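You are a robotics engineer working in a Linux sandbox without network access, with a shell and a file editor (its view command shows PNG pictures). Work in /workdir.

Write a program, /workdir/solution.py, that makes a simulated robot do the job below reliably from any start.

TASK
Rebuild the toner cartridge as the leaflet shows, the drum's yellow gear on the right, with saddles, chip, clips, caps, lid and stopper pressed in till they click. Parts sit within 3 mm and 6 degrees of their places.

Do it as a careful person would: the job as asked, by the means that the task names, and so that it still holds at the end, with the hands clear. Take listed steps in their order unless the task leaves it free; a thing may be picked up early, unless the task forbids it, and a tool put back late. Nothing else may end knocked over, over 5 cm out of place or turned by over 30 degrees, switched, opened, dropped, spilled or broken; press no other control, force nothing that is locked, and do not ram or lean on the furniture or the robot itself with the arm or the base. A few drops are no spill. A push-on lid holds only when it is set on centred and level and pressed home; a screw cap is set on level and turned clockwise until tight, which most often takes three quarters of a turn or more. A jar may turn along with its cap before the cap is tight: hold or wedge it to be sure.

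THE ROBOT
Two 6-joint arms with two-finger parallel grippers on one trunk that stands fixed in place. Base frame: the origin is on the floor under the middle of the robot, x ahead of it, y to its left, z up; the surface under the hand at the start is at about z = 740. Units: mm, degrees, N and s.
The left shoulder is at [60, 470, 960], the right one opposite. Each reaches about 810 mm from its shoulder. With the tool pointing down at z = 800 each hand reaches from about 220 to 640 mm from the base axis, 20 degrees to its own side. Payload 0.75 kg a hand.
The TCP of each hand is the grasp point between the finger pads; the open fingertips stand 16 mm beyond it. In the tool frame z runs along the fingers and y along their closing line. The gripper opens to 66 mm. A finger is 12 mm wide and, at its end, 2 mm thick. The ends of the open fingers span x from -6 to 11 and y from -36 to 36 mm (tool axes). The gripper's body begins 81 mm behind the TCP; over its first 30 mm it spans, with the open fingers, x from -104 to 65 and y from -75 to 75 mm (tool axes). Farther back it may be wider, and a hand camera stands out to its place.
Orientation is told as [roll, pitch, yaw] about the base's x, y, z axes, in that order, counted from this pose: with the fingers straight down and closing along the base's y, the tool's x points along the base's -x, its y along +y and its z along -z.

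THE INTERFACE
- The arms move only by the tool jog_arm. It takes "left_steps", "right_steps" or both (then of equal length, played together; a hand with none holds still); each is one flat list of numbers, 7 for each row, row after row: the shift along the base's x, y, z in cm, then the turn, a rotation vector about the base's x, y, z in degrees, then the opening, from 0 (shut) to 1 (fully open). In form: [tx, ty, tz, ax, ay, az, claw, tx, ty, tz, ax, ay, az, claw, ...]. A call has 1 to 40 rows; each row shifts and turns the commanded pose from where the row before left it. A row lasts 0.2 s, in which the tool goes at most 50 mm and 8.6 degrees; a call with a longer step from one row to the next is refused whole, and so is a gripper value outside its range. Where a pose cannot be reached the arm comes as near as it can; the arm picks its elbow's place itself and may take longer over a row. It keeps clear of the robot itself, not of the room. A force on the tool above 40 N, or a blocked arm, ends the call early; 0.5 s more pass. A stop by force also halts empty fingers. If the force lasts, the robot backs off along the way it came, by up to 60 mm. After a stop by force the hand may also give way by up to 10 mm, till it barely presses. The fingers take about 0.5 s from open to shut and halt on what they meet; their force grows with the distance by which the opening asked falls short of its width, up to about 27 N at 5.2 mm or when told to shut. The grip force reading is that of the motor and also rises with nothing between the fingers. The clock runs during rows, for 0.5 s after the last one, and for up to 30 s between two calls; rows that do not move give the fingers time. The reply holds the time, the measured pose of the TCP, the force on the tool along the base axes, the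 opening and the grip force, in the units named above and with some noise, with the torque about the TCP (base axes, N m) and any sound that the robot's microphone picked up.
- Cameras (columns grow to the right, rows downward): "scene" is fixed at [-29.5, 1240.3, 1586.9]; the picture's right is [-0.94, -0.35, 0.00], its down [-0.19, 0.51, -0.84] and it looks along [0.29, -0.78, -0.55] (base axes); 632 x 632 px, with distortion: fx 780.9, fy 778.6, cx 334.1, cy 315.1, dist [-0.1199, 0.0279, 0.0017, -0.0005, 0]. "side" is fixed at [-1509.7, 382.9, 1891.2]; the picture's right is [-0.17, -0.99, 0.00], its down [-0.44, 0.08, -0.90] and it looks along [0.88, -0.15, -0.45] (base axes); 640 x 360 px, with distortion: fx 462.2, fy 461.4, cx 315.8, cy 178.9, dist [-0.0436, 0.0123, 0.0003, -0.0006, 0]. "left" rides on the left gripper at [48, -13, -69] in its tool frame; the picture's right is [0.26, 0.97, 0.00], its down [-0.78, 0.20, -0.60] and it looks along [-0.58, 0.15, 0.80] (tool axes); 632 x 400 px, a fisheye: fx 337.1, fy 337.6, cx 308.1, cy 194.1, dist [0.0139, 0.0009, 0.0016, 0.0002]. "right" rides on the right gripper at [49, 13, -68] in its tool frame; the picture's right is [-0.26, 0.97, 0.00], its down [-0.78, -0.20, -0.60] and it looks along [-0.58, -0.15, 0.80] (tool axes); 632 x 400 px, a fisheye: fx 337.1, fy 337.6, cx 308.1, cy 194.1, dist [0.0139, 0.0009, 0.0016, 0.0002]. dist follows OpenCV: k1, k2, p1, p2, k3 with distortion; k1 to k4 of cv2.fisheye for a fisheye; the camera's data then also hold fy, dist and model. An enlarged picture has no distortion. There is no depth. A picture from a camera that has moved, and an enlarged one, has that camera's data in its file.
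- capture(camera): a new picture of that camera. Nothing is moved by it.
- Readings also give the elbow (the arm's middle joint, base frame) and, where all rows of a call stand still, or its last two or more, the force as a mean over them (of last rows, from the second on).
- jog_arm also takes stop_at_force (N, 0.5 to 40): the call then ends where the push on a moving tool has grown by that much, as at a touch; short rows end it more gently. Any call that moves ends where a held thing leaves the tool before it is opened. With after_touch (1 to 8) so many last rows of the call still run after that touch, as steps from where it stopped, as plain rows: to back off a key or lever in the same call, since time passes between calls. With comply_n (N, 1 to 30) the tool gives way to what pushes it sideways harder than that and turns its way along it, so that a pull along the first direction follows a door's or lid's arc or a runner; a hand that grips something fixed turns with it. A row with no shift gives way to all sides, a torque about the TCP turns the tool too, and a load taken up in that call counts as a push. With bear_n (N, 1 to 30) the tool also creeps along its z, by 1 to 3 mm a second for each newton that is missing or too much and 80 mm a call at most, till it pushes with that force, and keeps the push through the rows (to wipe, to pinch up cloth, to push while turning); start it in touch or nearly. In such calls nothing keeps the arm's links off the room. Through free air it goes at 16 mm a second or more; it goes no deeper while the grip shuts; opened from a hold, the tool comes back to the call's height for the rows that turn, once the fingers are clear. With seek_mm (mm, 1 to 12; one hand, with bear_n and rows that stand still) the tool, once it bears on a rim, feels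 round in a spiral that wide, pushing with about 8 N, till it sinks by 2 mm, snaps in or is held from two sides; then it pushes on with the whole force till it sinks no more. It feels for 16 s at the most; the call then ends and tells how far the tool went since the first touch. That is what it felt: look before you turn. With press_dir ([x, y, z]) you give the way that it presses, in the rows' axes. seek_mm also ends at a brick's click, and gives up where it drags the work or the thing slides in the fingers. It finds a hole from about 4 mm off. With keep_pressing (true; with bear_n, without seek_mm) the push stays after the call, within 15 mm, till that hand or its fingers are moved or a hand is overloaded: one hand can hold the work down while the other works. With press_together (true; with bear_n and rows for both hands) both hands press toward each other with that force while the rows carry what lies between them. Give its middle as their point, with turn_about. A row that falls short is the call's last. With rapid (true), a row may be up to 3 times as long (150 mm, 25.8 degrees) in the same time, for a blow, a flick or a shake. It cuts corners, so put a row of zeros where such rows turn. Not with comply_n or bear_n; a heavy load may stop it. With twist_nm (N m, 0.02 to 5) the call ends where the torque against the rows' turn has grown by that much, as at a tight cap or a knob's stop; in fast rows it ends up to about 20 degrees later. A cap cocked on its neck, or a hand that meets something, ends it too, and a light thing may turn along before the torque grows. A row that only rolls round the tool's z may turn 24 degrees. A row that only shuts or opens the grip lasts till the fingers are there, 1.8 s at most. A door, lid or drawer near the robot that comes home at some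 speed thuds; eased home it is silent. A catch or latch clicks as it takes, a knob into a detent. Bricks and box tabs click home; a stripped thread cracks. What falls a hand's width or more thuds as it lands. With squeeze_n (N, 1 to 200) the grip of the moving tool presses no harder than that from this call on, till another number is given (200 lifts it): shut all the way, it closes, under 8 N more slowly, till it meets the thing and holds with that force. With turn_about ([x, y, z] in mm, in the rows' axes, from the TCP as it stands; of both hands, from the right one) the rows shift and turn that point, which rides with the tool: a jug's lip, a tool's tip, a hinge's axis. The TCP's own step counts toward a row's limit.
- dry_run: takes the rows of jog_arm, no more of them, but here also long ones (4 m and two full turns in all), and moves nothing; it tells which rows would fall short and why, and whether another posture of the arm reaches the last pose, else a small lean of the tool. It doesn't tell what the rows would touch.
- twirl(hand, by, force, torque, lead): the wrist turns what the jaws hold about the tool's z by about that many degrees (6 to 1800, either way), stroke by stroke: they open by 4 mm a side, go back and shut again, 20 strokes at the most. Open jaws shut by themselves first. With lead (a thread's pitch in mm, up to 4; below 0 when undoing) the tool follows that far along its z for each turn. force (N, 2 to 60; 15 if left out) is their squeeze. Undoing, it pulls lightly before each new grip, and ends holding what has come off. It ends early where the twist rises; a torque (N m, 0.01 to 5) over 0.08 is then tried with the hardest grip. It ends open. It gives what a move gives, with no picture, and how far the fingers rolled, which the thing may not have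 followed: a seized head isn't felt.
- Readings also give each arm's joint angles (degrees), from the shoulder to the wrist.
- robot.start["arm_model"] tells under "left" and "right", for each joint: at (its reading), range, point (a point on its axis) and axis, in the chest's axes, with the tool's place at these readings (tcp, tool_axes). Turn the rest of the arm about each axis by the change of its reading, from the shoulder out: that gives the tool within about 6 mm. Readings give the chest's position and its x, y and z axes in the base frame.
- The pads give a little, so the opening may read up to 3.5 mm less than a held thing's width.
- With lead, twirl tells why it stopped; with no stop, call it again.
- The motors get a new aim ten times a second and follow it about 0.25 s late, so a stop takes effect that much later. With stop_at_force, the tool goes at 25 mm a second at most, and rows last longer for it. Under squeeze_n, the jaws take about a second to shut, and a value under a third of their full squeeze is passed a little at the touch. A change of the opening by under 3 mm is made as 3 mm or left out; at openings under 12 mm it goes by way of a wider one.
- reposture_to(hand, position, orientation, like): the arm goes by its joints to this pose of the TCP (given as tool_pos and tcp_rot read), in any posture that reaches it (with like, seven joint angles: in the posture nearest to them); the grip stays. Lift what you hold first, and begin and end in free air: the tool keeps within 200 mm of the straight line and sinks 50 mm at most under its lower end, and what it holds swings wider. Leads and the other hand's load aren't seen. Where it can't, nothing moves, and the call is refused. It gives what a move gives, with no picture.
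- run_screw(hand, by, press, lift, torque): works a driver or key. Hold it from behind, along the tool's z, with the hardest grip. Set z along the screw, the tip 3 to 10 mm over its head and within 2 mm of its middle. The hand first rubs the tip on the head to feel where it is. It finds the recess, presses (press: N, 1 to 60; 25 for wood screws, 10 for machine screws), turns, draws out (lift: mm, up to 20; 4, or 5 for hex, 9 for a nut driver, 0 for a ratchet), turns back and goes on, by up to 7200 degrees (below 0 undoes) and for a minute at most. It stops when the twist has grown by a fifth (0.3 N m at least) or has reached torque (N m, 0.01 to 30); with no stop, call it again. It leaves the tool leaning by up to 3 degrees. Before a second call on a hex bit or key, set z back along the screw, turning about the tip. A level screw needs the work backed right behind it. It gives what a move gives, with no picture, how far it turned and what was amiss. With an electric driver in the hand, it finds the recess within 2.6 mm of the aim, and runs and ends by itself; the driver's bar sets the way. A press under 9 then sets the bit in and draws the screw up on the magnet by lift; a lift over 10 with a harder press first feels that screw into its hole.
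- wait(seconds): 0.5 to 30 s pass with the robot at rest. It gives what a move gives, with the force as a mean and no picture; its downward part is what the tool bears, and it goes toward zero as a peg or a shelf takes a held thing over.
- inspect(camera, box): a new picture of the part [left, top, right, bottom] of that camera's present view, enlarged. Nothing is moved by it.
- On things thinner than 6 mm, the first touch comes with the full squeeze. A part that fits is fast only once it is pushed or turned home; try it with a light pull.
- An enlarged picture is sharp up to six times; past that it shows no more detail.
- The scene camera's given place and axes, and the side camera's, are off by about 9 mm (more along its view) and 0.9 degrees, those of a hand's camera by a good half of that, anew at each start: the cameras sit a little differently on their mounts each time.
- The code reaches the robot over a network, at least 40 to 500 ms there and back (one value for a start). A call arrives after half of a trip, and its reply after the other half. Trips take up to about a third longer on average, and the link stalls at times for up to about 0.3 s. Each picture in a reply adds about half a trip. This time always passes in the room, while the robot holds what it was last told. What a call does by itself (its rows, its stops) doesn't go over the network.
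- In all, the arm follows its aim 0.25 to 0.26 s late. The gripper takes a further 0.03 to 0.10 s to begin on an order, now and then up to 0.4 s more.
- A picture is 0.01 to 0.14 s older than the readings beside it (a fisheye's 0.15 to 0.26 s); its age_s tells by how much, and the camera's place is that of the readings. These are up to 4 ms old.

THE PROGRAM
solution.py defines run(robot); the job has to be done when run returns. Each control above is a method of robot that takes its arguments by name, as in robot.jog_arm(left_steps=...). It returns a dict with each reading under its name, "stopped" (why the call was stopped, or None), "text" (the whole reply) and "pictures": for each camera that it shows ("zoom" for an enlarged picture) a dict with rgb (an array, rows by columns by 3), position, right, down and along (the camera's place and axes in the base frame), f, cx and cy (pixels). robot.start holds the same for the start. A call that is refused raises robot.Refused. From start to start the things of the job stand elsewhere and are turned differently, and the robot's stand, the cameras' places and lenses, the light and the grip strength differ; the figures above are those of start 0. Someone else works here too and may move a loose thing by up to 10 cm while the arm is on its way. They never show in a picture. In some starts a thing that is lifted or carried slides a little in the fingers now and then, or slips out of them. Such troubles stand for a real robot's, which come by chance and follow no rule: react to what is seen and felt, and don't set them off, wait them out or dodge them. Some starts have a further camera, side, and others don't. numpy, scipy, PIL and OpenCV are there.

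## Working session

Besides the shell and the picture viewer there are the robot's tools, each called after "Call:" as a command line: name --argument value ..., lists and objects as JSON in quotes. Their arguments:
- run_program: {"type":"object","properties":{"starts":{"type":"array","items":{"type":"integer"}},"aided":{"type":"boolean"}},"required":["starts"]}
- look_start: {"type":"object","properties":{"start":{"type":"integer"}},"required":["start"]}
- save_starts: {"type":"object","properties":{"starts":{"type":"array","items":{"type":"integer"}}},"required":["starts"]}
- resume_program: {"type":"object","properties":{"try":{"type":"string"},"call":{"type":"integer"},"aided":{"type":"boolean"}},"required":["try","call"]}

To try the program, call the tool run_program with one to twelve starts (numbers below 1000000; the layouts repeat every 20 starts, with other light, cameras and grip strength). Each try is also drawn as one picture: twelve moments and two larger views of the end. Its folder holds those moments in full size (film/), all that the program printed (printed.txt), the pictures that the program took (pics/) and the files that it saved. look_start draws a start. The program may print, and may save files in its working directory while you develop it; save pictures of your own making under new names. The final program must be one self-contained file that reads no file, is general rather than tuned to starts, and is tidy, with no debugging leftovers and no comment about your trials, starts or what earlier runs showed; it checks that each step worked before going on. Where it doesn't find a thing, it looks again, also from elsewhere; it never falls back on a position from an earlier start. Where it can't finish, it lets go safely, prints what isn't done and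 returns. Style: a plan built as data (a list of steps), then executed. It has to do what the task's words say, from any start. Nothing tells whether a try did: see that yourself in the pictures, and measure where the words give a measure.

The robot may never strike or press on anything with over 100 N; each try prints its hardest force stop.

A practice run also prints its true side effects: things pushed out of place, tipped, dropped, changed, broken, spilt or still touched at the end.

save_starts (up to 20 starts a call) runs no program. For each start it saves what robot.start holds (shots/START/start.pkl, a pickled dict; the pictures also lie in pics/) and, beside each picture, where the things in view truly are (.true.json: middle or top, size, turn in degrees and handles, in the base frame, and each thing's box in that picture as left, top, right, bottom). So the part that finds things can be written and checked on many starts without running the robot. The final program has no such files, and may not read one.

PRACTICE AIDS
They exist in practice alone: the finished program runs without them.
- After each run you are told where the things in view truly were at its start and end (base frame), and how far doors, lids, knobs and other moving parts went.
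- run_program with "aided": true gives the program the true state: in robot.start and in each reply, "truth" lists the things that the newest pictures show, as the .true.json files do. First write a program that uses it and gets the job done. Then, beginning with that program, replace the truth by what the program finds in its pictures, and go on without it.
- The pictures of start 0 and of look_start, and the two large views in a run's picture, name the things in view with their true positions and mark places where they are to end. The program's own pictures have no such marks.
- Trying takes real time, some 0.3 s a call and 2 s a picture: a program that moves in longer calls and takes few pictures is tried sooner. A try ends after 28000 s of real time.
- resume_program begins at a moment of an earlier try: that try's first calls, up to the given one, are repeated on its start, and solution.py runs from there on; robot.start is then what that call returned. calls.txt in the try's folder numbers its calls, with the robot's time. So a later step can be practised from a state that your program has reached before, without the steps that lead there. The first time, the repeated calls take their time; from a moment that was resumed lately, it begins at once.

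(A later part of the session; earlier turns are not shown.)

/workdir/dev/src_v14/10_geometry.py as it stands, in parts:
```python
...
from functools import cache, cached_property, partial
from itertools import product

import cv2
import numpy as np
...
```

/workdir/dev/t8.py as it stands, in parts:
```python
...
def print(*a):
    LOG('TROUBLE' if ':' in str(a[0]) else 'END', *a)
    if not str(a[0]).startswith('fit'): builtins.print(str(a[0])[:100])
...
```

```bash
cd /workdir; cat dev/mk.sh dev/pre.sh dev/h1.py dev/t_drop.py dev/final.sh dev/build.sh dev/tr.sh; cat dev/devlog.py
```

```text
#!/bin/bash
# mk.sh LAST [run step]: dev build that ends after step LAST, resumed from the state saved in that run before that step
cd /workdir; python3 - "$@" <<'PY'
import sys,glob,zlib,base64,re
a=sys.argv[1:]; blob=b''
if len(a)>1:
    d=glob.glob('runs/%s*'%a[1])[0]; c=int(re.search(r'\[(\d+)\] STATE %s\n'%a[2],open(d+'/log.txt').read()).group(1)); print('resume',d,'call',c)
    blob=base64.b85encode(zlib.compress(open(d+'/state%04d.pkl'%c,'rb').read()))
open('dev/blob.py','w').write('LAST = %s\nMID = %s\nBLOB = %r\n'%(a[0],len(a)>3,blob))
PY
dev/build.sh dev/devlog.py dev/blob.py ${MAIN:-dev/t8.py}
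#!/bin/bash
# pre.sh FILE LAST RUN STEP [mid]: dev build with a hook that runs before the plan
cd /workdir; f=$1; shift; dev/mk.sh "$@"; cat $f >> dev/blob.py; dev/build.sh dev/devlog.py dev/blob.py dev/t8.py
def PRE(r):
    r.mark(r.parts[2], True); r.sounds += ['snap', 'pop']
import builtins
def print(*a): LOG('TROUBLE', *a)
GROUPS = [(2, [0, 1, 2, 3]), (5, [3, 4, 6]), (11, [9, 10, 12, 11, 13]), (7, [5, 6, 8]), (9, [7, 8, 9]), (12, [10, 12, 13, 14]), (3, [1, 2, 4, 6]), (6, [4, 5, 7])]
def ticket():
    for k in range(1000):
        try: os.mkdir('/workdir/dev/tickets/%d' % k); return k
        except FileExistsError: pass
class Dropped(Trouble): pass
def drop(self, part, transfer):
    arm, rng = transfer.arm, self.random
    seat = shift(-Z * part.drop) @ inv(self.place) @ transfer.end
    self.shell.sure = False
    mode = rng.integers(3)
    off = np.r_[rng.uniform(-1, 1, 2) * 35 - np.sign(seat[:2, 3]) * (30, 15) * (not part.kind.long), 0] * (mode == 2)
    yaw = rng.uniform(-20, 20) * (mode == 2)
    goal = lambda h: self.shell.pose @ shift(off + Z * h) @ spun(seat, seat[:3, 3], yaw) @ arm.grasp
    self.travel(arm, goal(LIFT + part.drop + 15 * (mode == 2)))
    if mode == 0: self.move(arm, goal(part.entry + 11), 6)
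    self.things(); LOG('DROP', part.name, mode, off, yaw)
    arm.grip(transfer.width + 4); arm.opening = 0
    raise Dropped('dropped')
def run(robot):
    robot = Counted(robot); r = Hands(robot, leaflet()); n = ticket(); first, drops = GROUPS[n % len(GROUPS)]; LOG('GROUP', n)
    plan = plan_for(r)
    for step in plan[:first]:
        if not succeeds(step, r): return
    r.random = np.random.default_rng(n); Hands.insert = drop
    for k in drops:
        part = r.parts[k]
        try:
            for _ in range(5):
                try: r.catch_up(); r.position_shell(); r.forward(part, True)
                except Dropped: break
                except Trouble as e: LOG('TROUBLE', e); r.recover()
            last = part.pose; r.recover(); r.withdraw(); r.find_shell()
            pose = r.settled(part.kind, last)
            part.pose = next((shift(Z * (h + 1)) @ pose for h in range(64, -1, -2) if touches([Body(part.solid, shift(Z * h) @ pose)], [r.shell.body])), pose)
            SAVE(r, k + 2)
            shots, close = [], []
            across = np.eye(3) - np.outer(r.shell.pose[:3, 0], r.shell.pose[:3, 0])
            def sameness(arm, poses):
                rays = unit((r.shell.middle - (poses @ arm.mount)[:, :3, 3]) @ across)
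                return sum(4 * (rays @ unit((r.shell.middle - shot.eye) @ across)) ** 2 for shot in shots)
            for leans in ((0, 15), (15, 30)):
                arm = r.face(r.arms, apply(r.shell.pose, grid_over(Z * 25, 140, 65)), (280, 330), leans, [r.shell, part], sameness)
                shots.append(r.shoot(arm, bounds(r.shell.solid, r.shell.pose, 25), [part]))
                close.append(r.shoot(arm, bounds(part.solid, part.pose, 45), [part]))
            DUMP('drop', (k, [p.fitted for p in r.parts], r.shell.pose, last, part.pose, shots, close, robot.last.get('truth')))
            part.pose, part.sure = None, True
        except Exception: LOG('CRASH', traceback.format_exc()[-900:]); break
_call = Counted.__getattr__
def _get(s, name):
    f = _call(s, name)
    def call(**k):
        s.__dict__['last'] = reply = f(**k); return reply
    return call
Counted.__getattr__ = _get
#!/bin/bash
# final.sh [target]: the sources without logging
cd /workdir; python3 - "${1:-solution.py}" <<'PY'
import glob,sys,re
text='\n\n\n'.join(open(f).read().strip('\n') for f in sorted(glob.glob('dev/src/*.py')))+'\n'
text=re.sub(r'(?m)^ *(LOG|DUMP)\(.*\n','',text)
assert 'LOG' not in text and 'DUMP' not in text
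compile(text,'x','exec')
open(sys.argv[1],'w').write(text)
print(text.count('\n'),'lines; longest',max(map(len,text.split('\n'))))
PY
#!/bin/bash
# build.sh [extra files]: concatenates the sources into solution.py
cd /workdir; python3 - "$@" <<'PY'
import glob,sys
open('solution.py','w').write('\n\n\n'.join(open(f).read().strip('\n') for f in sorted(glob.glob('dev/src/*.py'))+sys.argv[1:])+'\n')
PY
python3 -m py_compile solution.py && wc -l solution.py; rm -rf __pycache__
#!/bin/bash
for d in /workdir/runs/$1*; do echo "${d##*_start} $(grep -a 'TROUBLE\|CRASH\|pushed home' $d/log.txt | sed 's/TROUBLE //; s/fit the //; s/  */ /g' | cut -c1-${W:-80} | uniq -f1 | tr '\n' '|')"; done
import pickle, time, traceback, os, builtins
np.set_printoptions(precision=2, suppress=True, linewidth=220)
CALLS = [0]
def LOG(*a):
    with open('log.txt', 'a') as f: builtins.print('[%d]' % CALLS[0], *[round(float(x), 2) if isinstance(x, (float, np.floating)) else x for x in a], file=f)
def _plain(o):
    if isinstance(o, View):
        names = {id(k.solid): n for n, k in KINDS.items()}; names.update({id(globals()[n]): n for n in ('FINGER', 'PALM', 'UPPER_LINK', 'FORE_LINK')})
        return dict(shot=True, lens={k: (cv2.imencode('.png', v)[1] if k == 'rgb' else v) for k, v in o.lens.items()}, camera=o.camera, screens=[(names.get(id(b.solid)) or len(b.solid.pieces), b.pose, b.margin) for b in o.screens])
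    return [_plain(x) for x in o] if isinstance(o, (list, tuple)) else o
def DUMP(tag, o):
    with open('dump.pkl', 'ab') as f: pickle.dump((tag, CALLS[0], _plain(o)), f)
class Counted:
    def __init__(s, robot): s.r = robot; s.start = robot.start; s.Refused = robot.Refused
    def __getattr__(s, name):
        def call(**k):
            CALLS[0] += 1
            reply = getattr(s.r, name)(**k)
            said = SAID(reply) if name == 'jog_arm' else [l for l in reply['text'].split('\n') if 'heard' in l]
            if said: LOG('    SAID', said)
            return reply
        return call
def SAID(reply): return [l for l in reply['text'].split('\n') if not l.startswith(('left', 'right', 'time_s', 'chest', 'head', 'stops so far'))]
import io, zlib, base64
def _statics():
    d = {('kind', n): k for n, k in KINDS.items()}; d.update({('solid', n): k.solid for n, k in KINDS.items()}); d['unknown'] = UNKNOWN.solid
    return d
def SAVE(rig, step):
    ids = {id(v): k for k, v in _statics().items()}; ids[id(rig.robot)] = 'robot'
    class P(pickle.Pickler):
        def persistent_id(s, o):
            if id(o) in ids: return ids[id(o)]
            if isinstance(o, Solid): return ('pieces', [tuple(p) for p in o.pieces])
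            if isinstance(o, np.ndarray) and o.ndim == 3 and o.dtype == 'u1': return ('zeros', o.shape)
    plain = dict(rig={k: v for k, v in vars(rig).items() if k not in ('arms', 'parts', 'shell', 'rack', 'background', 'under_way')}, background=[tuple(b) for b in rig.background],
                 arms=[{k: v for k, v in vars(a).items() if k not in ('twin', 'held', 'reply')} for a in rig.arms], parts=[(p.pose, p.fitted, p.sure) for p in [rig.shell, rig.rack, *rig.parts]], step=step, calls=CALLS[0])
    b = io.BytesIO(); P(b).dump(plain); open('state%04d.pkl' % CALLS[0], 'wb').write(b.getvalue()); LOG('STATE', step)
def RESTORE(cls, robot, blob):
    class U(pickle.Unpickler):
        def persistent_load(s, k):
            if k == 'robot': return robot
            if k[0] == 'pieces': return Solid([Piece(*p) for p in k[1]], 200)
            if k[0] == 'zeros': return np.zeros(k[1], 'u1')
            return _statics()[k]
    s = U(io.BytesIO(blob)).load(); start = robot.start
    robot.start = dict(pictures=dict(left=None, right=None), **{h + k: v for h in ('left', 'right') for k, v in (('_tcp_rot', [0, 0, 0]), ('_tool_pos', [300, 0, 900]), ('_finger_gap', 66))})
    rig = cls(robot, leaflet()); vars(rig).update(s['rig']); rig.background = [Body(*b) for b in s['background']]
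    for a, v in zip(rig.arms, s['arms']): vars(a).update(v); a.sounds = rig.sounds
    for p, v in zip([rig.shell, rig.rack, *rig.parts], s['parts']): p.pose, p.fitted, p.sure = v
    for p in rig.parts:
        if p.fitted: rig.shell.solid = rig.shell.solid; PIECES = rig.shell.solid.pieces + [q._replace(a=apply(p.seat, q.a), b=apply(p.seat, q.b)) for q in p.solid.pieces]; rig.shell.solid = type('S', (), dict(pieces=PIECES))
    if any(p.fitted for p in rig.parts): rig.shell.solid = Solid(rig.shell.solid.pieces, 1.5)
    for a, v in zip(rig.arms, s['arms']):
        if v.get('aim') is None: a.aim = a.angles
    robot.start = start; CALLS[0] = s["calls"]; return rig, s['step']
```

```bash
cd /workdir; export OMP_NUM_THREADS=1 OPENBLAS_NUM_THREADS=1; python3 - <<'E'
import re,glob
p='dev/src/10_geometry.py'; t=open(p).read()
t=t.replace("from itertools import product\n","from itertools import product\nfrom operator import itemgetter\n"); open(p,'w').write(t)
for f in sorted(glob.glob('dev/src/*.py')):
    t=open(f).read()
    n=re.sub(r'key=lambda (\w+): \1\[(\d)\](?=[,)])', r'key=itemgetter(\2)', t)
    if n!=t: print(f, len(re.findall(r'key=lambda (\w+): \1\[(\d)\](?=[,)])',t))); open(f,'w').write(n)
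E
grep -n itemgetter dev/src/*.py | cut -c1-190; cat dev/t8.py; python3 dev/smoke.py x 2>&1 | tail -5; ls runs | grep '^063'
```

```text
dev/src/60_rig.py 1
dev/src/70_senses.py 5
dev/src/10_geometry.py:11:from operator import itemgetter
dev/src/60_rig.py:154:        options.sort(key=itemgetter(0))
dev/src/70_senses.py:39:    return max(((likeness(part, shot, *result), result[0]) for result in fits), key=itemgetter(0), default=(0, pose))
dev/src/70_senses.py:55:                              key=itemgetter(1))
dev/src/70_senses.py:98:        pose, _ = max(fits, key=itemgetter(1), default=(guesses[0], 0))
dev/src/70_senses.py:107:        return max((self.shell_in(shot, [guess], 35) for guess in (pose, flipped)), key=itemgetter(1))
dev/src/70_senses.py:253:            return max(results, key=itemgetter(0), default=(0, 0, part.pose))
dev/src/80_hands.py:294:        score, pose = max((rated(guess, wide, 8) for guess in [shell.pose @ part.seat, *guesses]), key=itemgetter(0))
dev/src/80_hands.py:303:            score, pose = max((rated(guess, close, 4) for guess in guesses), key=itemgetter(0))
import builtins
def print(*a):
    LOG('TROUBLE' if ':' in str(a[0]) else 'END', *a)
    if not str(a[0]).startswith('fit'): builtins.print(str(a[0])[:100])
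def run(robot):
    t = time.process_time(); robot = Counted(robot)
    r, first = RESTORE(Hands, robot, zlib.decompress(base64.b85decode(BLOB))) if BLOB else (Hands(robot, leaflet()), 0)
    if BLOB and MID:
        for a in r.arms: a.note(robot.start); a.aim = a.angles; a.opening = min(a.gap, FULL_GAP)
        r.shell.sure = False
    if 'PRE' in globals(): PRE(r)
    def wrap(k, step):
        def action():
            LOG('STEP', k, step.name); step.action(); SAVE(r, k + 1)
        return step._replace(action=action)
    plan = [wrap(k, s) for k, s in enumerate(plan_for(r))]
    try: execute(plan[first:LAST + 1] + plan[max(LAST + 1, len(plan) - 1):], r)
    except Exception: LOG('CRASH', traceback.format_exc()[-900:]); builtins.print(traceback.format_exc()[-300:])
    LOG('cpu', time.process_time() - t)
063_start140
063_start141
063_start143
063_start144
063_start145
063_start149
063_start151
063_start153
```

```bash
cd /workdir; for d in runs/063*; do echo $d; grep -a 'STATE\|DROP\|GROUP\|CRASH' $d/log.txt | cut -c1-90 | tr '\n' '|'; echo; done
```

```text
runs/063_start140
[0] GROUP 6|[400] DROP white saddle 1 [0. 0. 0.] -0.0|[412] STATE 3|[427] DROP blue saddle 1 [0. 0. 0.] 0.0|[440] STATE 4|[459] DROP developer roller 2 [ 12.59 -26.39   0.  ] -17.93|[471] STATE 6|[477] CRASH n(Z * -90) for x in (-10, 0, 10, 20) for y in range(-110, 111, 10)), key=cost)|
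runs/063_start141
[0] GROUP 7|[476] DROP developer roller 2 [27.8 19.3  0. ] -10.99|[487] STATE 6|[493] CRASH n(Z * -90) for x in (-10, 0, 10, 20) for y in range(-110, 111, 10)), key=cost)|
runs/063_start143
[0] GROUP 5|[916] DROP cap 2 [51.56 16.07  0.  ] -8.57|[928] STATE 12|[946] DROP clip 2 [-1.22  6.84  0.  ] -3.66|[958] STATE 14|[981] DROP clip 0 [-0.  0.  0.] 0.0|[993] STATE 15|[1026] DROP cover 0 [-0. -0.  0.] 0.0|[1077] CRASH Traceback (most recent call last):|
runs/063_start144
[0] GROUP 4|[632] DROP lid 2 [ 0.79 33.34  0.  ] -16.77|[643] STATE 9|[649] CRASH n(Z * -90) for x in (-10, 0, 10, 20) for y in range(-110, 111, 10)), key=cost)|
runs/063_start145
[0] GROUP 2|[636] DROP stopper 2 [-44.11   7.     0.  ] -16.32|[648] STATE 11|[696] DROP cap 1 [0. 0. 0.] 0.0|[708] STATE 12|[728] DROP clip 1 [0. 0. 0.] 0.0|[739] STATE 14|[778] DROP cap 1 [-0. -0.  0.] 0.0|[790] STATE 13|[807] DROP clip 0 [-0. -0.  0.] -0.0|[820] STATE 15|
runs/063_start149
[0] GROUP 0|[256] DROP chip 2 [ 13.89 -17.13   0.  ] -19.34|[267] STATE 2|[324] DROP white saddle 1 [0. 0. 0.] 0.0|[361] STATE 3|[368] CRASH                    ~~~~~~~^^^^^^^^^^^^^^^^^^^^^^^^^^^^^^^|
runs/063_start151
[0] GROUP 1|[458] DROP charge roller 1 [ 0. -0.  0.] 0.0|[471] STATE 5|[477] CRASH n(Z * -90) for x in (-10, 0, 10, 20) for y in range(-110, 111, 10)), key=cost)|
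runs/063_start153
[0] GROUP 3|[477] DROP drum 2 [-18.42  21.09   0.  ] 3.29|[489] STATE 7|[495] CRASH n(Z * -90) for x in (-10, 0, 10, 20) for y in range(-110, 111, 10)), key=cost)|
```

```bash
cd /workdir; dev/mk.sh 3 063_start140 3; grep -n '^41[0-4]' runs/063_start140/calls.txt | cut -c1-100
```

```text
resume runs/063_start140 call 412
2283 solution.py
410:410 1516.8 s jog_arm
411:411 1520.0 s jog_arm
412:412 1520.1 s inspect
413:413 1525.5 s jog_arm
414:414 1525.5 s inspect
```

Call:
resume_program --try "runs/063_start140" --call 412

```text
start 140: the program ran to its end; ended at 4657 s after 728 calls; force stops 0; side effects: none; picture: runs/065_start140/film.png
truly, at the start (base frame, mm): cartridge shell middle [531.0, 76.0, 763.0], turned -92.0 degrees; charge roller middle [326.0, 401.0, 762.0], turned -108.0 degrees; toner auger middle [375.0, 385.0, 763.0], turned -108.0 degrees; developer roller middle [425.0, 369.0, 763.0], turned -108.0 degrees; imaging drum middle [577.0, 350.0, 752.0], turned 63.0 degrees; drum wiper middle [333.0, -227.0, 746.0], turned 117.0 degrees; drum cover middle [602.0, -261.0, 745.0], turned 91.0 degrees; white roller saddle middle [333.0, 179.0, 746.0], turned -5.0 degrees; wiper clip middle [405.0, 7.0, 746.0], turned -111.0 degrees; bearing cap middle [306.0, 88.0, 746.0], turned 177.0 degrees; blue roller saddle middle [407.0, 72.0, 746.0], turned -114.0 degrees; wiper clip middle [271.0, -43.0, 746.0], turned -69.0 degrees; bearing cap middle [294.0, 15.0, 746.0], turned -168.0 degrees; counter chip middle [406.0, 145.0, 744.0], turned 63.0 degrees; hopper lid middle [494.0, -241.0, 750.0], turned -86.0 degrees; hopper stopper middle [363.0, 7.0, 750.0], turned 155.0 degrees
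truly, at the end (base frame, mm): cartridge shell middle [397.0, 30.0, 763.0], turned -90.0 degrees; charge roller middle [326.0, 401.0, 762.0], turned -108.0 degrees; toner auger middle [375.0, 385.0, 763.0], turned -108.0 degrees; developer roller middle [425.0, 369.0, 763.0], turned -108.0 degrees; imaging drum middle [577.0, 350.0, 752.0], turned 63.0 degrees; drum wiper middle [333.0, -227.0, 746.0], turned 117.0 degrees; drum cover middle [602.0, -261.0, 745.0], turned 91.0 degrees; white roller saddle middle [413.0, 111.0, 751.0], turned 172.0 degrees; wiper clip middle [351.0, -150.0, 746.0], turned 31.0 degrees; bearing cap middle [335.0, 212.0, 750.0], turned -90.0 degrees; blue roller saddle middle [277.0, 226.0, 747.0], turned -46.0 degrees; wiper clip middle [271.0, -43.0, 746.0], turned -69.0 degrees; bearing cap middle [294.0, 15.0, 746.0], turned -168.0 degrees; counter chip middle [337.0, 100.0, 755.0], turned 90.0 degrees; hopper lid middle [502.0, -257.0, 750.0], turned 90.0 degrees; hopper stopper middle [428.0, -150.0, 750.0], turned 134.0 degrees
Not done: fit the white saddle, draw the hands back.
```

```bash
cd /workdir; grep -av 'matches\|  in hand\|    shell\|joint' runs/065_start140/log.txt | cut -c1-170 | head -70
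```

```text
[412] STEP 3 fit the white saddle
[412]       fits route 820.0 0.0 0 0
[414]       fits route 820.0 0.0 0 0
[417] find shell 0.69 [ 0.9  -0.88 -0.35  0.05 -0.05  0.01]
[417]       fits route 820.0 0.0 0 0
[420]     observer True 0.89 [1.17]
[422]       fits [0.69 0.69 0.56]
[422]       fits [0.68 0.68 0.47]
[422]       fits [0.68 0.68 0.51 0.48 0.67 0.67 0.51]
[422]   in shell white saddle 2 0.75 [413.09 112.62 751.64]
[424]       fits [0.69 0.69 0.69]
[424]       fits [0.67 0.67 0.58]
[424]       fits [0.67 0.66 0.33 0.32 0.67 0.67 0.36]
[424]   in shell 0.99 [413.42 111.66 750.86] [ 0.01  1.   -0.01]
[424] background {-260: 750, -220: 730, -190: 750, -80: 690, -50: 690, -20: 690, 10: 690, 40: 690, 80: 690, 110: 710, 140: 730, 200: 730, 230: 730, 260: 730, 290: 730, 32
[424] plan white saddle inf 
[424] TROUBLE fit the white saddle: no grasp takes the white saddle from where it lies to its place
[426] STEP 3 fit the white saddle
[426]       fits route 820.0 0.0 0 0
[428] find shell 0.71 [-0.24  0.8  -0.44  0.16 -0.05  0.02]
[428]       fits route 820.0 0.0 0 0
[431]       fits route 820.0 0.0 0 0
[433]       fits route 820.0 0.0 0 0
[435]       fits route 820.0 0.0 0 0
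[438]       fits route 820.0 0.0 0 0
[440]       fits route 820.0 0.0 0 0
[443]       fits route 820.0 0.0 0 0
[445]       fits route 820.0 0.0 0 0
[447]       fits route 820.0 0.0 0 0
[449]       fits route 820.0 0.0 0 0
[451]       fits route 820.0 0.0 0 0
[453]       fits route 820.0 0.0 0 0
[455]       fits route 820.0 0.0 0 0
[458]       fits route 820.0 0.0 0 0
[460]       fits route 820.0 0.0 0 0
[462]       fits route 820.0 0.0 0 0
[463] candidate white saddle 0.38 [252.5 257.5 747.5]
[463]       fits route 820.0 0.0 0 0
[465]   recognise white saddle 0.14 0.02 [263.04 237.93 746.  ] [ 1. -0.  0.] -122
[465] candidate white saddle 0.32 [ 700.  -577.5  746. ]
[465]       fits route 820.0 0.0 0 0
[468]   recognise white saddle 0.36 0.04 [ 707.5  -569.66  747.5 ] [0. 0. 1.] 160
[468] candidate white saddle 0.32 [255. 355. 746.]
[468]       fits route 820.0 0.0 0 0
[470]   recognise white saddle 0.18 0.02 [271.63 342.73 747.5 ] [ 0. -0.  1.] 72
[470] candidate white saddle 0.24 [252.5 370.  746. ]
[470]       fits route 820.0 0.0 0 0
[472]   recognise white saddle 0.14 0.01 [245.89 370.35 746.  ] [1. 0. 0.] 146
[472] candidate white saddle 0.23 [257.5 342.5 747.5]
[472]       fits route 820.0 0.0 0 0
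[474]   recognise white saddle 0.19 0.01 [272.74 333.08 747.5 ] [-0. -0.  1.] 80
[474]       fits route 820.0 0.0 0 0
[475]       fits route 820.0 0.0 0 0
[477]       fits route 820.0 0.0 0 0
[480] find shell 0.7 [-0.47 -0.46 -0.4   0.14 -0.01  0.02]
[480]       fits route 820.0 0.0 0 0
[482]     observer True 0.89 [1.18]
[484]       fits [0.69 0.69 0.58]
[484]       fits [0.67 0.68 0.49]
[484]       fits [0.67 0.67 0.68 0.47 0.67 0.5  0.42]
[484]   in shell white saddle 2 0.76 [413.35 113.28 751.77]
[486]       fits [0.71 0.71 0.7 ]
[486]       fits [0.67 0.58 0.58]
[486]       fits [0.67 0.67 0.59 0.59 0.65 0.35 0.33]
[486]   in shell 1.05 [412.74 112.01 750.97] [-0.    1.    0.01]
[486] background {-260: 750, -220: 730, -190: 750, -80: 690, -50: 690, -20: 690, 10: 690, 40: 690, 80: 690, 110: 710, 140: 730, 200: 730, 230: 730, 260: 730, 290: 730, 32
[486] plan white saddle inf 
[486] TROUBLE fit the white saddle: no grasp takes the white saddle from where it lies to its place
[488] STEP 3 fit the white saddle
[488]       fits route 820.0 0.0 0 0
```

```bash
cd /workdir; export OMP_NUM_THREADS=1 OPENBLAS_NUM_THREADS=1; cat dev/src/75_planner.py; python3 dev/vd.py 065_start140 recognise 420 425; grep -a 'TROUBLE' runs/065_start140/log.txt | cut -c1-120
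```

```text
# ---------------------------------------------------------------- choosing how to take a thing and where to leave it

PLAY, BACK, LIFT = 7.0, 45.0, 50.0
TRANSFER_COST = 1.5

Grasps = namedtuple('Grasps', 'poses tips widths costs')
# An arm takes a thing at one pose and leaves it at another; grasp is the tool's pose in the thing's frame.
Transfer = namedtuple('Transfer', 'arm grasp width start end final')


@cache
def grasps_of(kind):
    """All the ways to hold a kind of thing: poses and fingertip corners by symmetry and grasp."""
    poses, widths, costs = [], [], []
    angles = 7.5 * (np.arange(-6, 7) if kind.long else np.arange(48))
    depths, thing = ((0, 0.5), (2, 0.25), (4.5, 0.05), (8, 0)), [Body(kind.solid, np.eye(4))]
    for (middle, closing, width), angle, (depth, shallow) in product(kind.grips, angles, depths):
        tip = shift(middle) @ turn(Z * 90 * closing[0]) @ turn(Y * (180 + angle)) @ shift(Z * depth)
        for pose in tip @ TWICE @ shift(-3, 0, -16):
            if (depth > 2 or not kind.long) and not touches(fingers(pose @ shift(Z * 1.2), width + 1), thing):
                poses.append(pose)
                widths.append(width)
                costs.append(shallow + (middle[0] / 70) ** 2 + 0.2 * (width != kind.grips[0][2]))
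    corners = np.array([[(x, k * (width + PLAY) / 2, 16, 1) for x in (-1.8, 7.8) for k in (-1, 1)] for width in widths])
    poses = kind.same[:, None] @ np.array(poses)
    return Grasps(poses, poses[..., :3, :] @ corners.transpose(0, 2, 1), widths, np.array(costs))


def cramped(arm, tool, gap):
    """Whether the robot would hold the hand back from that pose, to keep it off its own platform."""
    return touches(arm.bodies(arm.solve(tool), gap), [PLATFORM], 20)


class Stand:
    """A pose at which a thing may be taken or left, and what each hold (an arm and a grasp) costs there."""

    def __init__(self, arms, kind, pose, around, tight=False, detour=0.0):
        self.arms, self.pose, self.around, self.tight = arms, pose, around, tight
        self.grasps, self.checked = grasps_of(kind), set()
        up = pose[2, :3]
        lean = np.degrees(np.arccos(np.clip(-self.grasps.poses[..., :3, 2] @ up, -1, 1)))
        usable = (lean < 56) & ((up @ self.grasps.tips).min(-1) + pose[2, 3] > TABLE + 1.2)
        tools = pose @ self.grasps.poses[usable]
        glance = np.degrees(np.arccos(np.clip(tools[:, 2, :3] @ (0.47, 0, -0.88), -1, 1)))
        awkward = (1.0 if tight else 0.6) * ((lean[usable] / 45) ** 2 + np.maximum(glance / 35 - 1.2, 0) ** 2)
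        self.costs = np.full((len(arms), *usable.shape), np.inf, 'f4')
        for arm, costs in zip(arms, self.costs):
            strains = arm.strain(np.array([tools, shift(Z * LIFT) @ tools, tools @ shift(-Z * BACK)]))
            costs[usable] = awkward + (1, 0.2, 0.2) @ strains
        self.costs += self.grasps.costs + detour / 2000
        self.best = self.costs.min(1).ravel()

    def shun(self, transfers):
        """Make holds dear that are like those of these transfers."""
        for transfer in transfers:
            apart = np.linalg.norm((self.grasps.poses - transfer.grasp) / (1, 1, 1, 30), axis=(-2, -1)).min(0)
            self.costs[self.arms.index(transfer.arm)] += np.exp(-(apart / 0.6) ** 2)
        self.best = self.costs.min(1).ravel()

    def choice(self, hold):
        """The indices of the arm, the best symmetry and the grasp."""
        k, g = divmod(hold, len(self.grasps.widths))
        return k, self.costs[k, :, g].argmin(), g

    def confirm(self, hold):
        """Whether the hand has room for that hold. If it has none, or little to spare, the choice is struck out or made dear."""
        choice = k, s, g = self.choice(hold)
        if choice in self.checked:
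            return True
        self.checked.add(choice)
        arm, tool, width = self.arms[k], self.pose @ self.grasps.poses[s, g], self.grasps.widths[g]
        play, near = (2, 0.3) if self.tight else (PLAY, 1)
        close = shift(-Z * 1.5 * self.tight) @ tool, tool @ shift(-Z * 12), shift(Z * 12) @ tool
        far = tool @ shift(-Z * BACK), shift(Z * LIFT) @ tool

        def crowded(poses, margin):
            return any(touches(arm.bodies(arm.solve(pose), width + play), self.around, margin) for pose in poses)

        extra = np.inf if crowded(close + far, near) else 3 * crowded(far, 8)
        if extra < np.inf and self.tight:
            extra += 4 * cramped(arm, shift(-Z * 25) @ tool, width)
            extra += 0.8 * touches(fingers(tool @ shift(Z * 3), width + 4), self.around)
            extra += 0.3 * sum(touches(fingers(shift(Z * margin) @ tool, width + 6), self.around, margin) for margin in (2, 4))
        elif extra < np.inf:
            extra += 1.2 * cramped(arm, tool, width + 12)
        self.costs[choice] += extra
        self.best[hold] = self.costs[k, :, g].min()
        return not extra

    def easiest(self):
        """The cost of the best hold."""
        while self.best.min() < np.inf:
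            if self.confirm(self.best.argmin()):
                break
        return self.best.min()


def cheapest_chain(start, spots, end, direct):
    """The cost and the (stand, hold) pairs of the best way from start to end, over three spots at most."""
    table = np.array([spot.best for spot in spots])
    while True:
        onward, links = [end.best], []
        for _ in range(3 if spots else 0):
            take = table + onward[-1]
            leave = table + (take.min(1) + TRANSFER_COST)[:, None]
            onward.append(leave.min(0))
            links.append((leave, take))
        totals = start.best + np.array(onward)
        totals[0] += 0 if direct else np.inf
        stops, hold = np.unravel_index(totals.argmin(), totals.shape)
        if totals.min() == np.inf:
            return np.inf, []
        chain, visited = [(start, hold)], []
        for leave, take in links[:stops][::-1]:
            k = leave[:, hold].argmin()
            chain += [(spots[k], hold), (spots[k], take[k].argmin())]
            hold = take[k].argmin()
            visited.append(k)
        chain.append((end, hold))
        if all(stand.confirm(hold) for stand, hold in chain[::-1]):
            return totals.min(), chain
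        for k in visited:
            table[k] = spots[k].best


class Planner(Senses):
    """The rig, able to work out how a thing gets to its place."""

    def workplace(self):
        """Where the shell should stand for both arms to reach all of it, facing the robot as in the leaflet;
        as it is, if that is nearly as good. One that has to be turned round goes a little toward the arm that will do so."""
        def cost(place):
            track = self.track(place)
            ends = [self.rack, *(part for part in self.parts if part.kind.long and not part.fitted)]
            off = np.array([place[0, 3] - depth, abs(place[1, 3]) - aside, heading(place[:, 0]) + 90]) / (16, 50, 10)
            return off @ off + sum(20 if part is self.rack else 4 for part in ends if touches([part.body], track, 8))

        pose = self.shell.pose
        depth, aside = max(405, self.edge + 125), 30 * (heading(pose[:, 0]) > 0)
        best = min((shift(depth + x, y, TABLE) @ turn(Z * -90) for x in (-10, 0, 10, 20) for y in range(-110, 111, 10)), key=cost)
        return pose if cost(pose) < cost(best) + 2 else best

    def stopover(self, place):
        """Where the shell slides on its way to a place: right there, or to where it is lifted and turned round."""
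        return place if place[:, 0] @ self.shell.pose[:, 0] > 0 else spun(place, apply(place, self.shell.solid.middle), 180)

    def track(self, place):
        """The room that the shell takes on its way to a place."""
        step = step_between(self.shell.pose, self.stopover(place))
        poses = [nudge(self.shell.pose, step * share) for share in np.linspace(0, 1, 4)]
        return [Body(FOOTPRINT, pose) for pose in poses + [place]]

    def spots(self, part):
        """Poses on the free table at which a part may be put down."""
        kind, around = part.kind, self.things([part]) + self.background + self.track(self.place)
        cells = np.array([(x, y, TABLE + 3) for x in np.arange(self.edge + 28, 600, 15) for y in range(-480, 481, 15)
                          if np.hypot(x - 60, abs(y) - 470) < 680])
        room, chosen = clearance(cells, around), []
        for k in np.argsort(-np.minimum(room, 40) + np.abs(cells[:, 1]) / 20):
            if room[k] > 28 and len(chosen) < 30 and all(np.linalg.norm(cells[k] - other) > 50 for other in chosen):
                chosen.append(cells[k])
        lying_so = [rest for rest in kind.rests[2:] if (kind.same[:, :3, :3] @ rest[2, :3] @ part.pose[2, :3]).max() > 0.95]
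        rests = kind.rests[:1 if kind.long else 2] + lying_so
        poses = [shift(*cell[:2], 0) @ pose for cell in chosen for rest in rests for pose in kind.turnings(rest, 22.5)]
        return [pose for pose in poses if self.free(part, pose, around, 15)]

    def free(self, part, pose, around, margin):
        """Whether a part would lie well within the table's edge there, and clear of the things around."""
        return bounds(part.solid, pose)[:, 0].min() > self.edge + 10 and not touches([Body(part.solid, pose)], around, margin)

    def next_transfer(self, part, direct):
        """The first transfer on the best way from where a part lies to its seat, by way of the table unless direct; or None."""
        kind, shell = part.kind, self.place
        around = self.obstacles([part])
        start = Stand(self.arms, kind, part.pose, around, tight=touches([part.body], [Body(FOOTPRINT, self.shell.pose)]))
        by_then = around if direct else FURNITURE + [Body(self.shell.solid, shell)]
        end = Stand(self.arms, kind, shift(Z * part.drop) @ shell @ part.seat, by_then, tight=True)
        for stand in (start, end):
            stand.shun(part.failed)
        cost, chain = cheapest_chain(start, [], end, direct)
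        if cost > TRANSFER_COST + 1:
            ends = np.array([start.pose[:2, 3], end.pose[:2, 3]])
            spots = [Stand(self.arms, kind, pose, around, detour=np.linalg.norm(ends - pose[:2, 3], axis=1).sum())
                     for pose in self.spots(part)]
            cost, chain = cheapest_chain(start, spots, end, direct)
        LOG('plan', kind.name, cost, ' '.join('%s(%d,%d,up%d)%d°w%d=%.1f' % ('LR'[s.choice(h)[0]], *s.pose[:2, 3], np.abs(s.pose[2, :3]).argmax(), round(np.degrees(np.arccos(min(1, -(s.pose @ s.grasps.poses[s.choice(h)[1:]])[2, 2])))), s.grasps.widths[s.choice(h)[2]], s.best[h]) for s, h in chain))
        return self.transfer_of(kind, chain) if chain else None

    def transfer_of(self, kind, chain):
        (start, hold), (end, _) = chain[:2]
        (k, s, g), (_, t, _) = start.choice(hold), end.choice(hold)
        grasp = start.grasps.poses[s, g]
        pose = end.pose @ kind.same[t] @ inv(kind.same[s])
        return Transfer(self.arms[k], grasp, start.grasps.widths[g], start.pose, pose, len(chain) == 2)
[424] TROUBLE fit the white saddle: no grasp takes the white saddle from where it lies to its place
[486] TROUBLE fit the white saddle: no grasp takes the white saddle from where it lies to its place
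[546] TROUBLE fit the white saddle: no grasp takes the white saddle from where it lies to its place
[603] TROUBLE fit the white saddle: no grasp takes the white saddle from where it lies to its place
[669] TROUBLE fit the white saddle: no grasp takes the white saddle from where it lies to its place
[738] TROUBLE fit the white saddle: no grasp takes the white saddle from where it lies to its place
[808] TROUBLE fit the white saddle: no grasp takes the white saddle from where it lies to its place
[874] TROUBLE fit the white saddle: no grasp takes the white saddle from where it lies to its place
[937] TROUBLE fit the white saddle: no grasp takes the white saddle from where it lies to its place
[1002] TROUBLE fit the white saddle: no grasp takes the white saddle from where it lies to its place
[1072] TROUBLE fit the white saddle: no grasp takes the white saddle from where it lies to its place
[1134] TROUBLE fit the white saddle: no grasp takes the white saddle from where it lies to its place
[1140] TROUBLE Not done: fit the white saddle, draw the hands back.
```

View /workdir/dev/m.png

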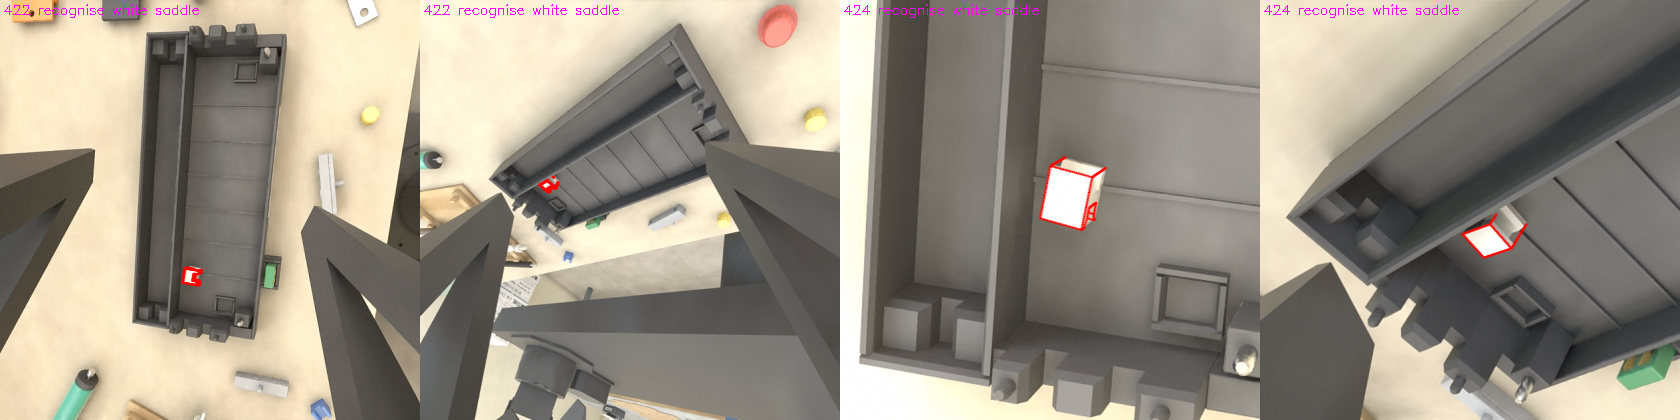

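```bash
cd /workdir; cat dev/lib.py; sed -n 1,161p dev/src/30_parts.py
```

```text
import glob as _g, os as _o
for _f in sorted(_g.glob('/workdir/dev/src/*.py')): exec(compile(open(_f).read(),_f,'exec'))
import json,pickle,glob,time,sys
from PIL import Image, ImageDraw
np.set_printoptions(precision=2,suppress=True,linewidth=170)
def LOG(*a): print(*[round(float(x),2) if isinstance(x,(float,np.floating)) else x for x in a])
def survey_shots(run): return [Shot(l,c,[Body(FINGER,p,m) for p,m in sc]) for l,c,sc in pickle.load(open(f'/workdir/runs/{run}/survey.pkl','rb'))]
def truth(start): return json.load(open(f'/workdir/shots/{start%20}/pics/000_scene.true.json'))['things']
def mosaic(shots,h=742,res=2.0):
    g=np.mgrid[850:150:-res,700:-700:-res]; P=np.c_[g.reshape(2,-1).T,np.full(g[0].size,h)]; acc=0;W=1e-9
    for s in shots:
        w=(s.sees(P)*(300/np.linalg.norm(P-s.eye,axis=1))**16).reshape(g[0].shape)[...,None]
        acc=acc+w*cv2.remap(s.lens['rgb'],s.project(P).reshape(*g[0].shape,2).astype('f4'),None,1); W=W+w
    return (acc/W).astype('u1')
def DUMP(*a): pass
@cache
def solid_named(n):
    if isinstance(n,str): return KINDS[n].solid if n in KINDS else globals()[n]
    P=KINDS['shell'].solid.pieces
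    for p in leaflet():
        if len(P)<n: P=P+[q._replace(a=apply(p.seat,q.a),b=apply(p.seat,q.b)) for q in p.solid.pieces]
    return Solid(P,1.5)
def _rich(o):
    if isinstance(o,dict) and o.get('shot'):
        return Shot({k:(cv2.imdecode(v,1) if k=='rgb' else v) for k,v in o['lens'].items()},o['camera'],[Body(solid_named(n),p,m) for n,p,m in o['screens']])
    return [_rich(x) for x in o] if isinstance(o,list) else o
def dumps(run,tag=None):
    with open(glob.glob(f'/workdir/runs/{run}*')[0]+'/dump.pkl','rb') as f:
        while True:
            try: t,c,o=pickle.load(f)
            except EOFError: return
            if tag is None or t in tag.split('|'): yield t,c,_rich(o)
def draw(shot,items,size=420,gamma=.7,text=''):
    a=((shot.lens['rgb']/255.)**gamma*255).astype('u1'); k=size/a.shape[1]; a=cv2.resize(a,None,fx=k,fy=k,interpolation=cv2.INTER_AREA)
    for n,(S,T) in enumerate(items):
        if T is None: continue
        p,_=shot.edges(S,T,1500)
        if len(p):
            for x,y in (shot.project(apply(T,p))+.5)*k-.5: cv2.circle(a,(int(x*16),int(y*16)),8,[(255,0,0),(0,255,255),(255,0,255)][n%3],-1,cv2.LINE_AA,4)
    cv2.putText(a,text,(3,14),0,.45,(255,0,255)); return np.pad(a,((0,size-a.shape[0]),(0,0),(0,0)))
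def sheet(ims,cols=4):
    ims=list(ims)
    while len(ims)%cols: ims.append(ims[0]*0)
    Image.fromarray(np.concatenate([np.concatenate(ims[k:k+cols],1) for k in range(0,len(ims),cols)])).save('/workdir/dev/m.png')
NAME={'cartridge shell':'shell','toner auger':'auger','imaging drum':'drum','drum wiper':'wiper','drum cover':'cover','white roller saddle':'white saddle','blue roller saddle':'blue saddle','wiper clip':'clip','bearing cap':'cap','counter chip':'chip','hopper lid':'lid','hopper stopper':'stopper'}
def sub(f,a,b):
    f=glob.glob('/workdir/dev/src/'+f+'*')[0]; s=open(f).read(); assert s.count(a)==1,(f,a,s.count(a)); open(f,'w').write(s.replace(a,b))
def surveys():
    for d in sorted(glob.glob('/workdir/runs/*')):
        run=d.split('/')[-1]; st=int(run.split('start')[1])
        if _o.path.exists(d+'/survey.pkl'): yield run,st,survey_shots(run)
        elif _o.path.exists(d+'/dump.pkl') and (run[:3] in('021','023') or run>'035'):
            x=next(dumps(run,'survey'),None)
            if x: yield run,st,x[2]
def true_rest(t):
    k=KINDS[NAME.get(t['name'],t['name'])]; c=t['centre']
    rest=k.rests[0] if k.long or t['tilt']==0 and k.name in('clip','stopper') or t['tilt']==90 else k.rests[1]
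    return k,(shift(0,0,16)@rest if k.rolls and c[2]>760 else rest)
def restore(run,call):
    """offline rig at a saved state; arms follow perfectly and record their paths"""
    g=globals(); keep={k:g[k] for k in('LOG','DUMP')}; exec(open('/workdir/dev/devlog.py').read(),g); g.update(keep)
    class R: start={}
    r,step=RESTORE(Hands,R(),open(glob.glob(f'/workdir/runs/{run}*')[0]+'/state%04d.pkl'%call,'rb').read()); r.paths=[]
    def follow(a,path,hold=False,trust=1): r.paths.append((a,[a.angles]+list(path))); a.reading=path[-1]-a.offset
    for a in r.arms: a.follow=partial(follow,a)
    return r
def clearance_of(bodies,obst):
    return min(float(o.solid.depth(apply(inv(o.pose)@b.pose,b.solid.probes)).min()) for b in bodies for o in obst)
# ---------------------------------------------------------------- the things of the job
# Each is drawn as it sits in the cartridge: x to the right, y from the front to the back, z up.

def shell_pieces():
    def tower(x0, x1, y0, y1, front, back, knee, top):
        return prism(0, x0, x1, [(y0, 4), (y1, 4), (y1, knee), (y1 - back, top), (y0 + front, top), (y0, knee)])

    def pocket(x, y, half_x, half_y, wall, top):
        def section(middle, half, k):
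            return [(middle + k * (half + out), z) for out, z in ((0, 4), (wall, 4), (wall, top), (1, top), (0, top - 1.6))]
        return ([prism(1, y - half_y - wall, y + half_y + wall, section(x, half_x, k)) for k in (-1, 1)]
                + [prism(0, x - half_x, x + half_x, section(y, half_y, k)) for k in (-1, 1)])

    end = [box(122, 132, -58.1, -37, 4, 21.8), tower(122, 132, -37, -21.3, 0, 2, 37, 40),
           box(122, 132, -21.3, -12.5, 4, 28), tower(122, 132, -12.5, 0.75, 2, 2, 37, 40),
           box(122, 132, 0.75, 7.55, 4, 24), tower(122, 132, 7.55, 16.7, 2, 0, 37, 40),
           box(122, 132, 16.7, 20.1, 4, 30), box(129, 132, 20.1, 58.3, 4, 32),
           tower(117.4, 129, 22.1, 35.85, 0, 2.5, 20, 24), box(117.4, 129, 35.85, 42.6, 4, 13),
           tower(117.4, 129, 42.6, 55.25, 2.5, 0, 20, 24), box(105.85, 118.2, -54.7, -42.3, 4, 29.8),
           rod(2, 29.8, 41, 2.1, at=(112, -48.5), shiny=True), *pocket(108, -27.95, 6.25, 7.25, 2.6, 9)]
    end += [rod(2, 40, 47, 2.3, at=(127.5, y), taper=0.9) for y in (-28.9, 12.2)]
    end += [box(x - 0.5, x + 0.5, -58.1, 20.1, 4, 5) for x in (16.1, 48.3, 80.5)]
    rest = [box(-132, 132, -60.8, 58.3, 0.4, 4), box(-132, 132, -60.8, -58.1, 4, 21.8), box(-129, 129, 20.1, 22.1, 4, 32),
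            box(-129, 129, 55.25, 58.3, 4, 32), box(-85.9, -53.8, -77.1, -60.8, 0.4, 4),
            *pocket(-69.85, -69.05, 10.3, 4.3, 3, 12)]
    return [p._replace(paint='black') for p in mirrored(end) + rest]


def saddle_pieces(paint):
    prong = prism(0, -6, 6, [(3.4, 9.5), (7, 9.5), (7, 15), (4.85, 15), (3.4, 12.9)], paint)
    return [box(-6, 6, -7, 7, 0, 9.5, paint), *mirrored([prong], 1)]


SHAPES = {
    'shell': shell_pieces(),
    'rack': [box(-85, 85, -104, 104, 0, 4, 'wood'), *mirrored([box(63, 77, -100, 100, 4, 20)._replace(shiny=True)])],
    'white saddle': saddle_pieces('pale'),
    'blue saddle': saddle_pieces('blue'),
    'chip': [box(-10, 10, -3.9, 3.9, 0, 22, 'green'), *mirrored(mirrored([box(1.5, 7.6, -4.05, -3.9, 11, 19.1)]), 1)],
    'charge roller': [rod(0, -100.7, 100.7, 6, 'black'), rod(0, -114, 114, 3, shiny=True)],
    'developer roller': [rod(0, -113, 113, 7, 'brown'), *mirrored([rod(0, 113, 121.2, 6.7, 'white')]),
                         rod(0, -131, 131, 3, shiny=True)],
    'drum': [rod(0, -113, 113, 12, 'teal'), rod(0, 113, 121.2, 11.6, 'yellow'), rod(0, -121.2, -113, 12, 'black'),
             rod(0, -131, 131, 4, shiny=True)],
    'auger': [rod(0, -112.5, 112.5, 4.6, 'white'), *mirrored([rod(0, 112.5, 115.5, 6.3, 'white')]),
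              rod(0, -127, 127, 2.9, 'white')],
    'lid': [box(-128.6, 128.6, -16.2, 16.2, 0, 5, 'black'), box(-132, 132, -19, 19, 5, 9, 'black'),
            box(-32, 32, -7, 7, 9, 21, 'blue'), box(-102, -58, -8, 8, 9, 9.1, 'white'),
            rod(2, 9, 9.1, 12.5, at=(85, 0)), rod(2, 9.1, 9.2, 7.3, at=(85, 0))],
    'wiper': [box(-120, 120, -9, 9, 0, 2, 'pale'), box(-94.7, 94.7, -9, -7.4, 2, 12), box(-104, 104, 9, 17.8, 0, 1.9, 'amber'),
              *mirrored([rod(2, 2, 2.1, 3.2, at=(112, 0))])],
    'stopper': [rod(2, 0, 6, 7, 'red'), rod(2, 6, 8.5, 11, 'red'), rod(2, 8.5, 20, 8, 'red'), rod(2, 20, 21, 8, 'red', taper=1)],
    'cap': [box(-6, 6, -26, 26, 0, 7.8, 'grey'), box(-5.7, 5.7, -25.7, 25.7, 7.8, 11.6, 'grey'),
            rod(2, 11.6, 18.5, 2.4, 'grey'), rod(2, 18.5, 20, 2.4, 'grey', taper=0.9),
            *mirrored([rod(2, -0.1, 0, 2.9, at=(0, 20.6))], 1)],
    'clip': [rod(2, 0, 9, 6.55, 'yellow'), rod(2, 9, 12, 6.45, 'yellow'), rod(2, 12, 13, 6.45, 'yellow', taper=1),
             rod(2, -0.1, 0, 2.8)],
    'cover': [box(-134, 134, -24, 24, 7, 9.5, 'orange'), *mirrored([box(-116, 116, 22, 24, 0, 7, 'orange')], 1),
              *mirrored([rod(2, 9.5, 9.6, 3.2, at=(127.5, 0))])],
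}
RACK = 16.0


def upright(up):
    """The turn that brings a direction to the vertical."""
    up = unit(np.array(up, float))
    axis = np.cross(up, Z) if abs(up[2]) < 1 else X
    return turn(unit(axis) * np.degrees(np.arccos(up[2])))


def about(axis, step, through=(0, 0, 0)):
    return np.array([shift(through) @ turn(axis * a) @ shift(-np.array(through)) for a in np.arange(0, 360, step)])


class Kind:
    """What is known of a kind of thing.

    ups: the directions that may point up where it lies, the likeliest first
    same: the turns that leave it as it was
    grips: where the fingers may meet it: (middle, closing direction, width)
    unlike: the paint of another kind that has the same shape
    striking: whether it is large and dark or coloured enough not to be taken for a piece of the leaflet
    """

    def __init__(self, name, ups, same, grips, rolls=False, unlike=None):
        self.name, self.same, self.grips, self.rolls, self.unlike = name, same, grips, rolls, unlike
        self.long = max(np.ptp(np.r_[p.a, p.b], axis=0).max() for p in SHAPES[name]) > 100
        self.striking = self.long and SHAPES[name][0].paint != 'white'
        self.solid = Solid(SHAPES[name], 1.5 if self.long else 0.6)
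        self.rests = [self.lying(upright(up)) for up in ups]
        self.rests += [shift(Z * RACK) @ self.rests[0]] if rolls else []

    def turnings(self, rest, step):
        """The rest turned about the vertical in such steps, without those that look alike."""
        alike = np.sum(self.same[:, :3, :3] @ rest[2, :3] @ rest[2, :3] > 0.999)
        return about(Z, step)[:max(1, round(360 / step / alike))] @ rest

    def alike(self, a, b):
        """Whether two poses are turned the same way, as far as it matters."""
        return np.trace((inv(a) @ b @ self.same)[:, :3, :3], axis1=1, axis2=2).max() > 2.8

    def lying(self, R):
        """The pose, so turned, on the table with its middle over the origin."""
        middle = apply(R, self.solid.middle)
        return shift(-middle[0], -middle[1], TABLE - round(self.solid.bottom(R) * 2 - 0.4) / 2) @ R


def along(reach, y, z, width):
    return [((x, y, z), Y, width) for x in (0, -reach / 3, reach / 3, -2 * reach / 3, 2 * reach / 3, -reach, reach)]


def roller(name, width, reach, ends_alike=True):
    same = np.concatenate([about(X, 10) @ end for end in (TWICE if ends_alike else ONCE)])
    return Kind(name, [Z], same, along(reach, 0, 0, width), rolls=True)


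ONCE, TWICE, ROUND = about(Z, 360), about(Z, 180), about(Z, 15)
KINDS = {kind.name: kind for kind in [
    Kind('shell', [Z], ONCE, along(60, -59.4, 15, 2.7) + along(60, 56.8, 25, 3) + along(60, 39.2, 30, 38.2)
         + [((x, -6, 33), X, 10) for x in (-127, 127)]),
    Kind('rack', [Z], TWICE, []),
    *[Kind(name, [X, Z, Y, -Z], TWICE, [((2, 0, 11.5), Y, 14), ((0, 0, 9), Y, 14), ((0, 0, 6), X, 12)], unlike=other)
      for name, other in (('white saddle', 'blue'), ('blue saddle', 'white'))],
    Kind('chip', [-Y, Z, X, -Z], TWICE, [((0, -2, 16), X, 20), ((0, -1, 6), X, 20), ((0, 0, 11), X, 20), ((0, 0, 13), Y, 8)]),
    roller('charge roller', 12, 51), roller('developer roller', 14, 51), roller('drum', 24, 51, False), roller('auger', 14, 90),
    Kind('lid', [Z], ONCE, along(21, 0, 17.5, 14) + along(90, 0, 7.5, 38)),
    Kind('wiper', [Z], ONCE, along(75, -8.2, 9.5, 1.6)),
    Kind('stopper', [Z, (1, 0, -0.25), -Z], ROUND, [((0, 0, 16), Y, 16), ((0, 0, 2), Y, 14)]),
    Kind('cap', [X, Z, Y, (0.8, 0, -0.6)], TWICE, [((0, 0, 7), Y, 52), ((0, 0, 7), X, 12)]),
    Kind('clip', [Z, X, -Z], ROUND, [((0, 0, 7), Y, 13)]),
    Kind('cover', [Z], TWICE, along(96, 0, 8, 48)),
]}
# The shell slides by any of its walls, but hangs level only from the middle of its divider.
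HANGING_SHELL = Kind('shell', [Z], ONCE, along(9, 21.1, 28, 2.7))


class Part:
    """A thing of the job: where it belongs in the shell's frame, and where it was last seen.

    entry: how high above its seat it first meets what guides it there
    push: the most force in N with which it is pressed till it clicks; none for a part that is only laid in
    drop: how high above its seat it is let go, since the fingers have no room lower down
    button: where on it the fingertips may press, if not on the middle of its top
    """

    def __init__(self, kind, seat=(0, 0, 0), entry=0.0, push=0, drop=0.0, button=None):
        self.kind, self.seat, self.entry, self.push, self.drop = KINDS[kind], shift(seat), entry, push, drop
        self.name, self.solid = kind, self.kind.solid
        self.button = shift(button or Z * self.solid.high[2])
        self.ends = np.array([self.solid.middle + X * k * self.solid.high[0] * self.kind.long for k in (-1, 1)])
        self.pose = None
        self.sure = self.fitted = False
        self.failed = []

    @property
    def middle(self):
        return apply(self.pose, self.solid.middle)

    @property
    def body(self):
        return Body(self.solid, self.pose)
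```

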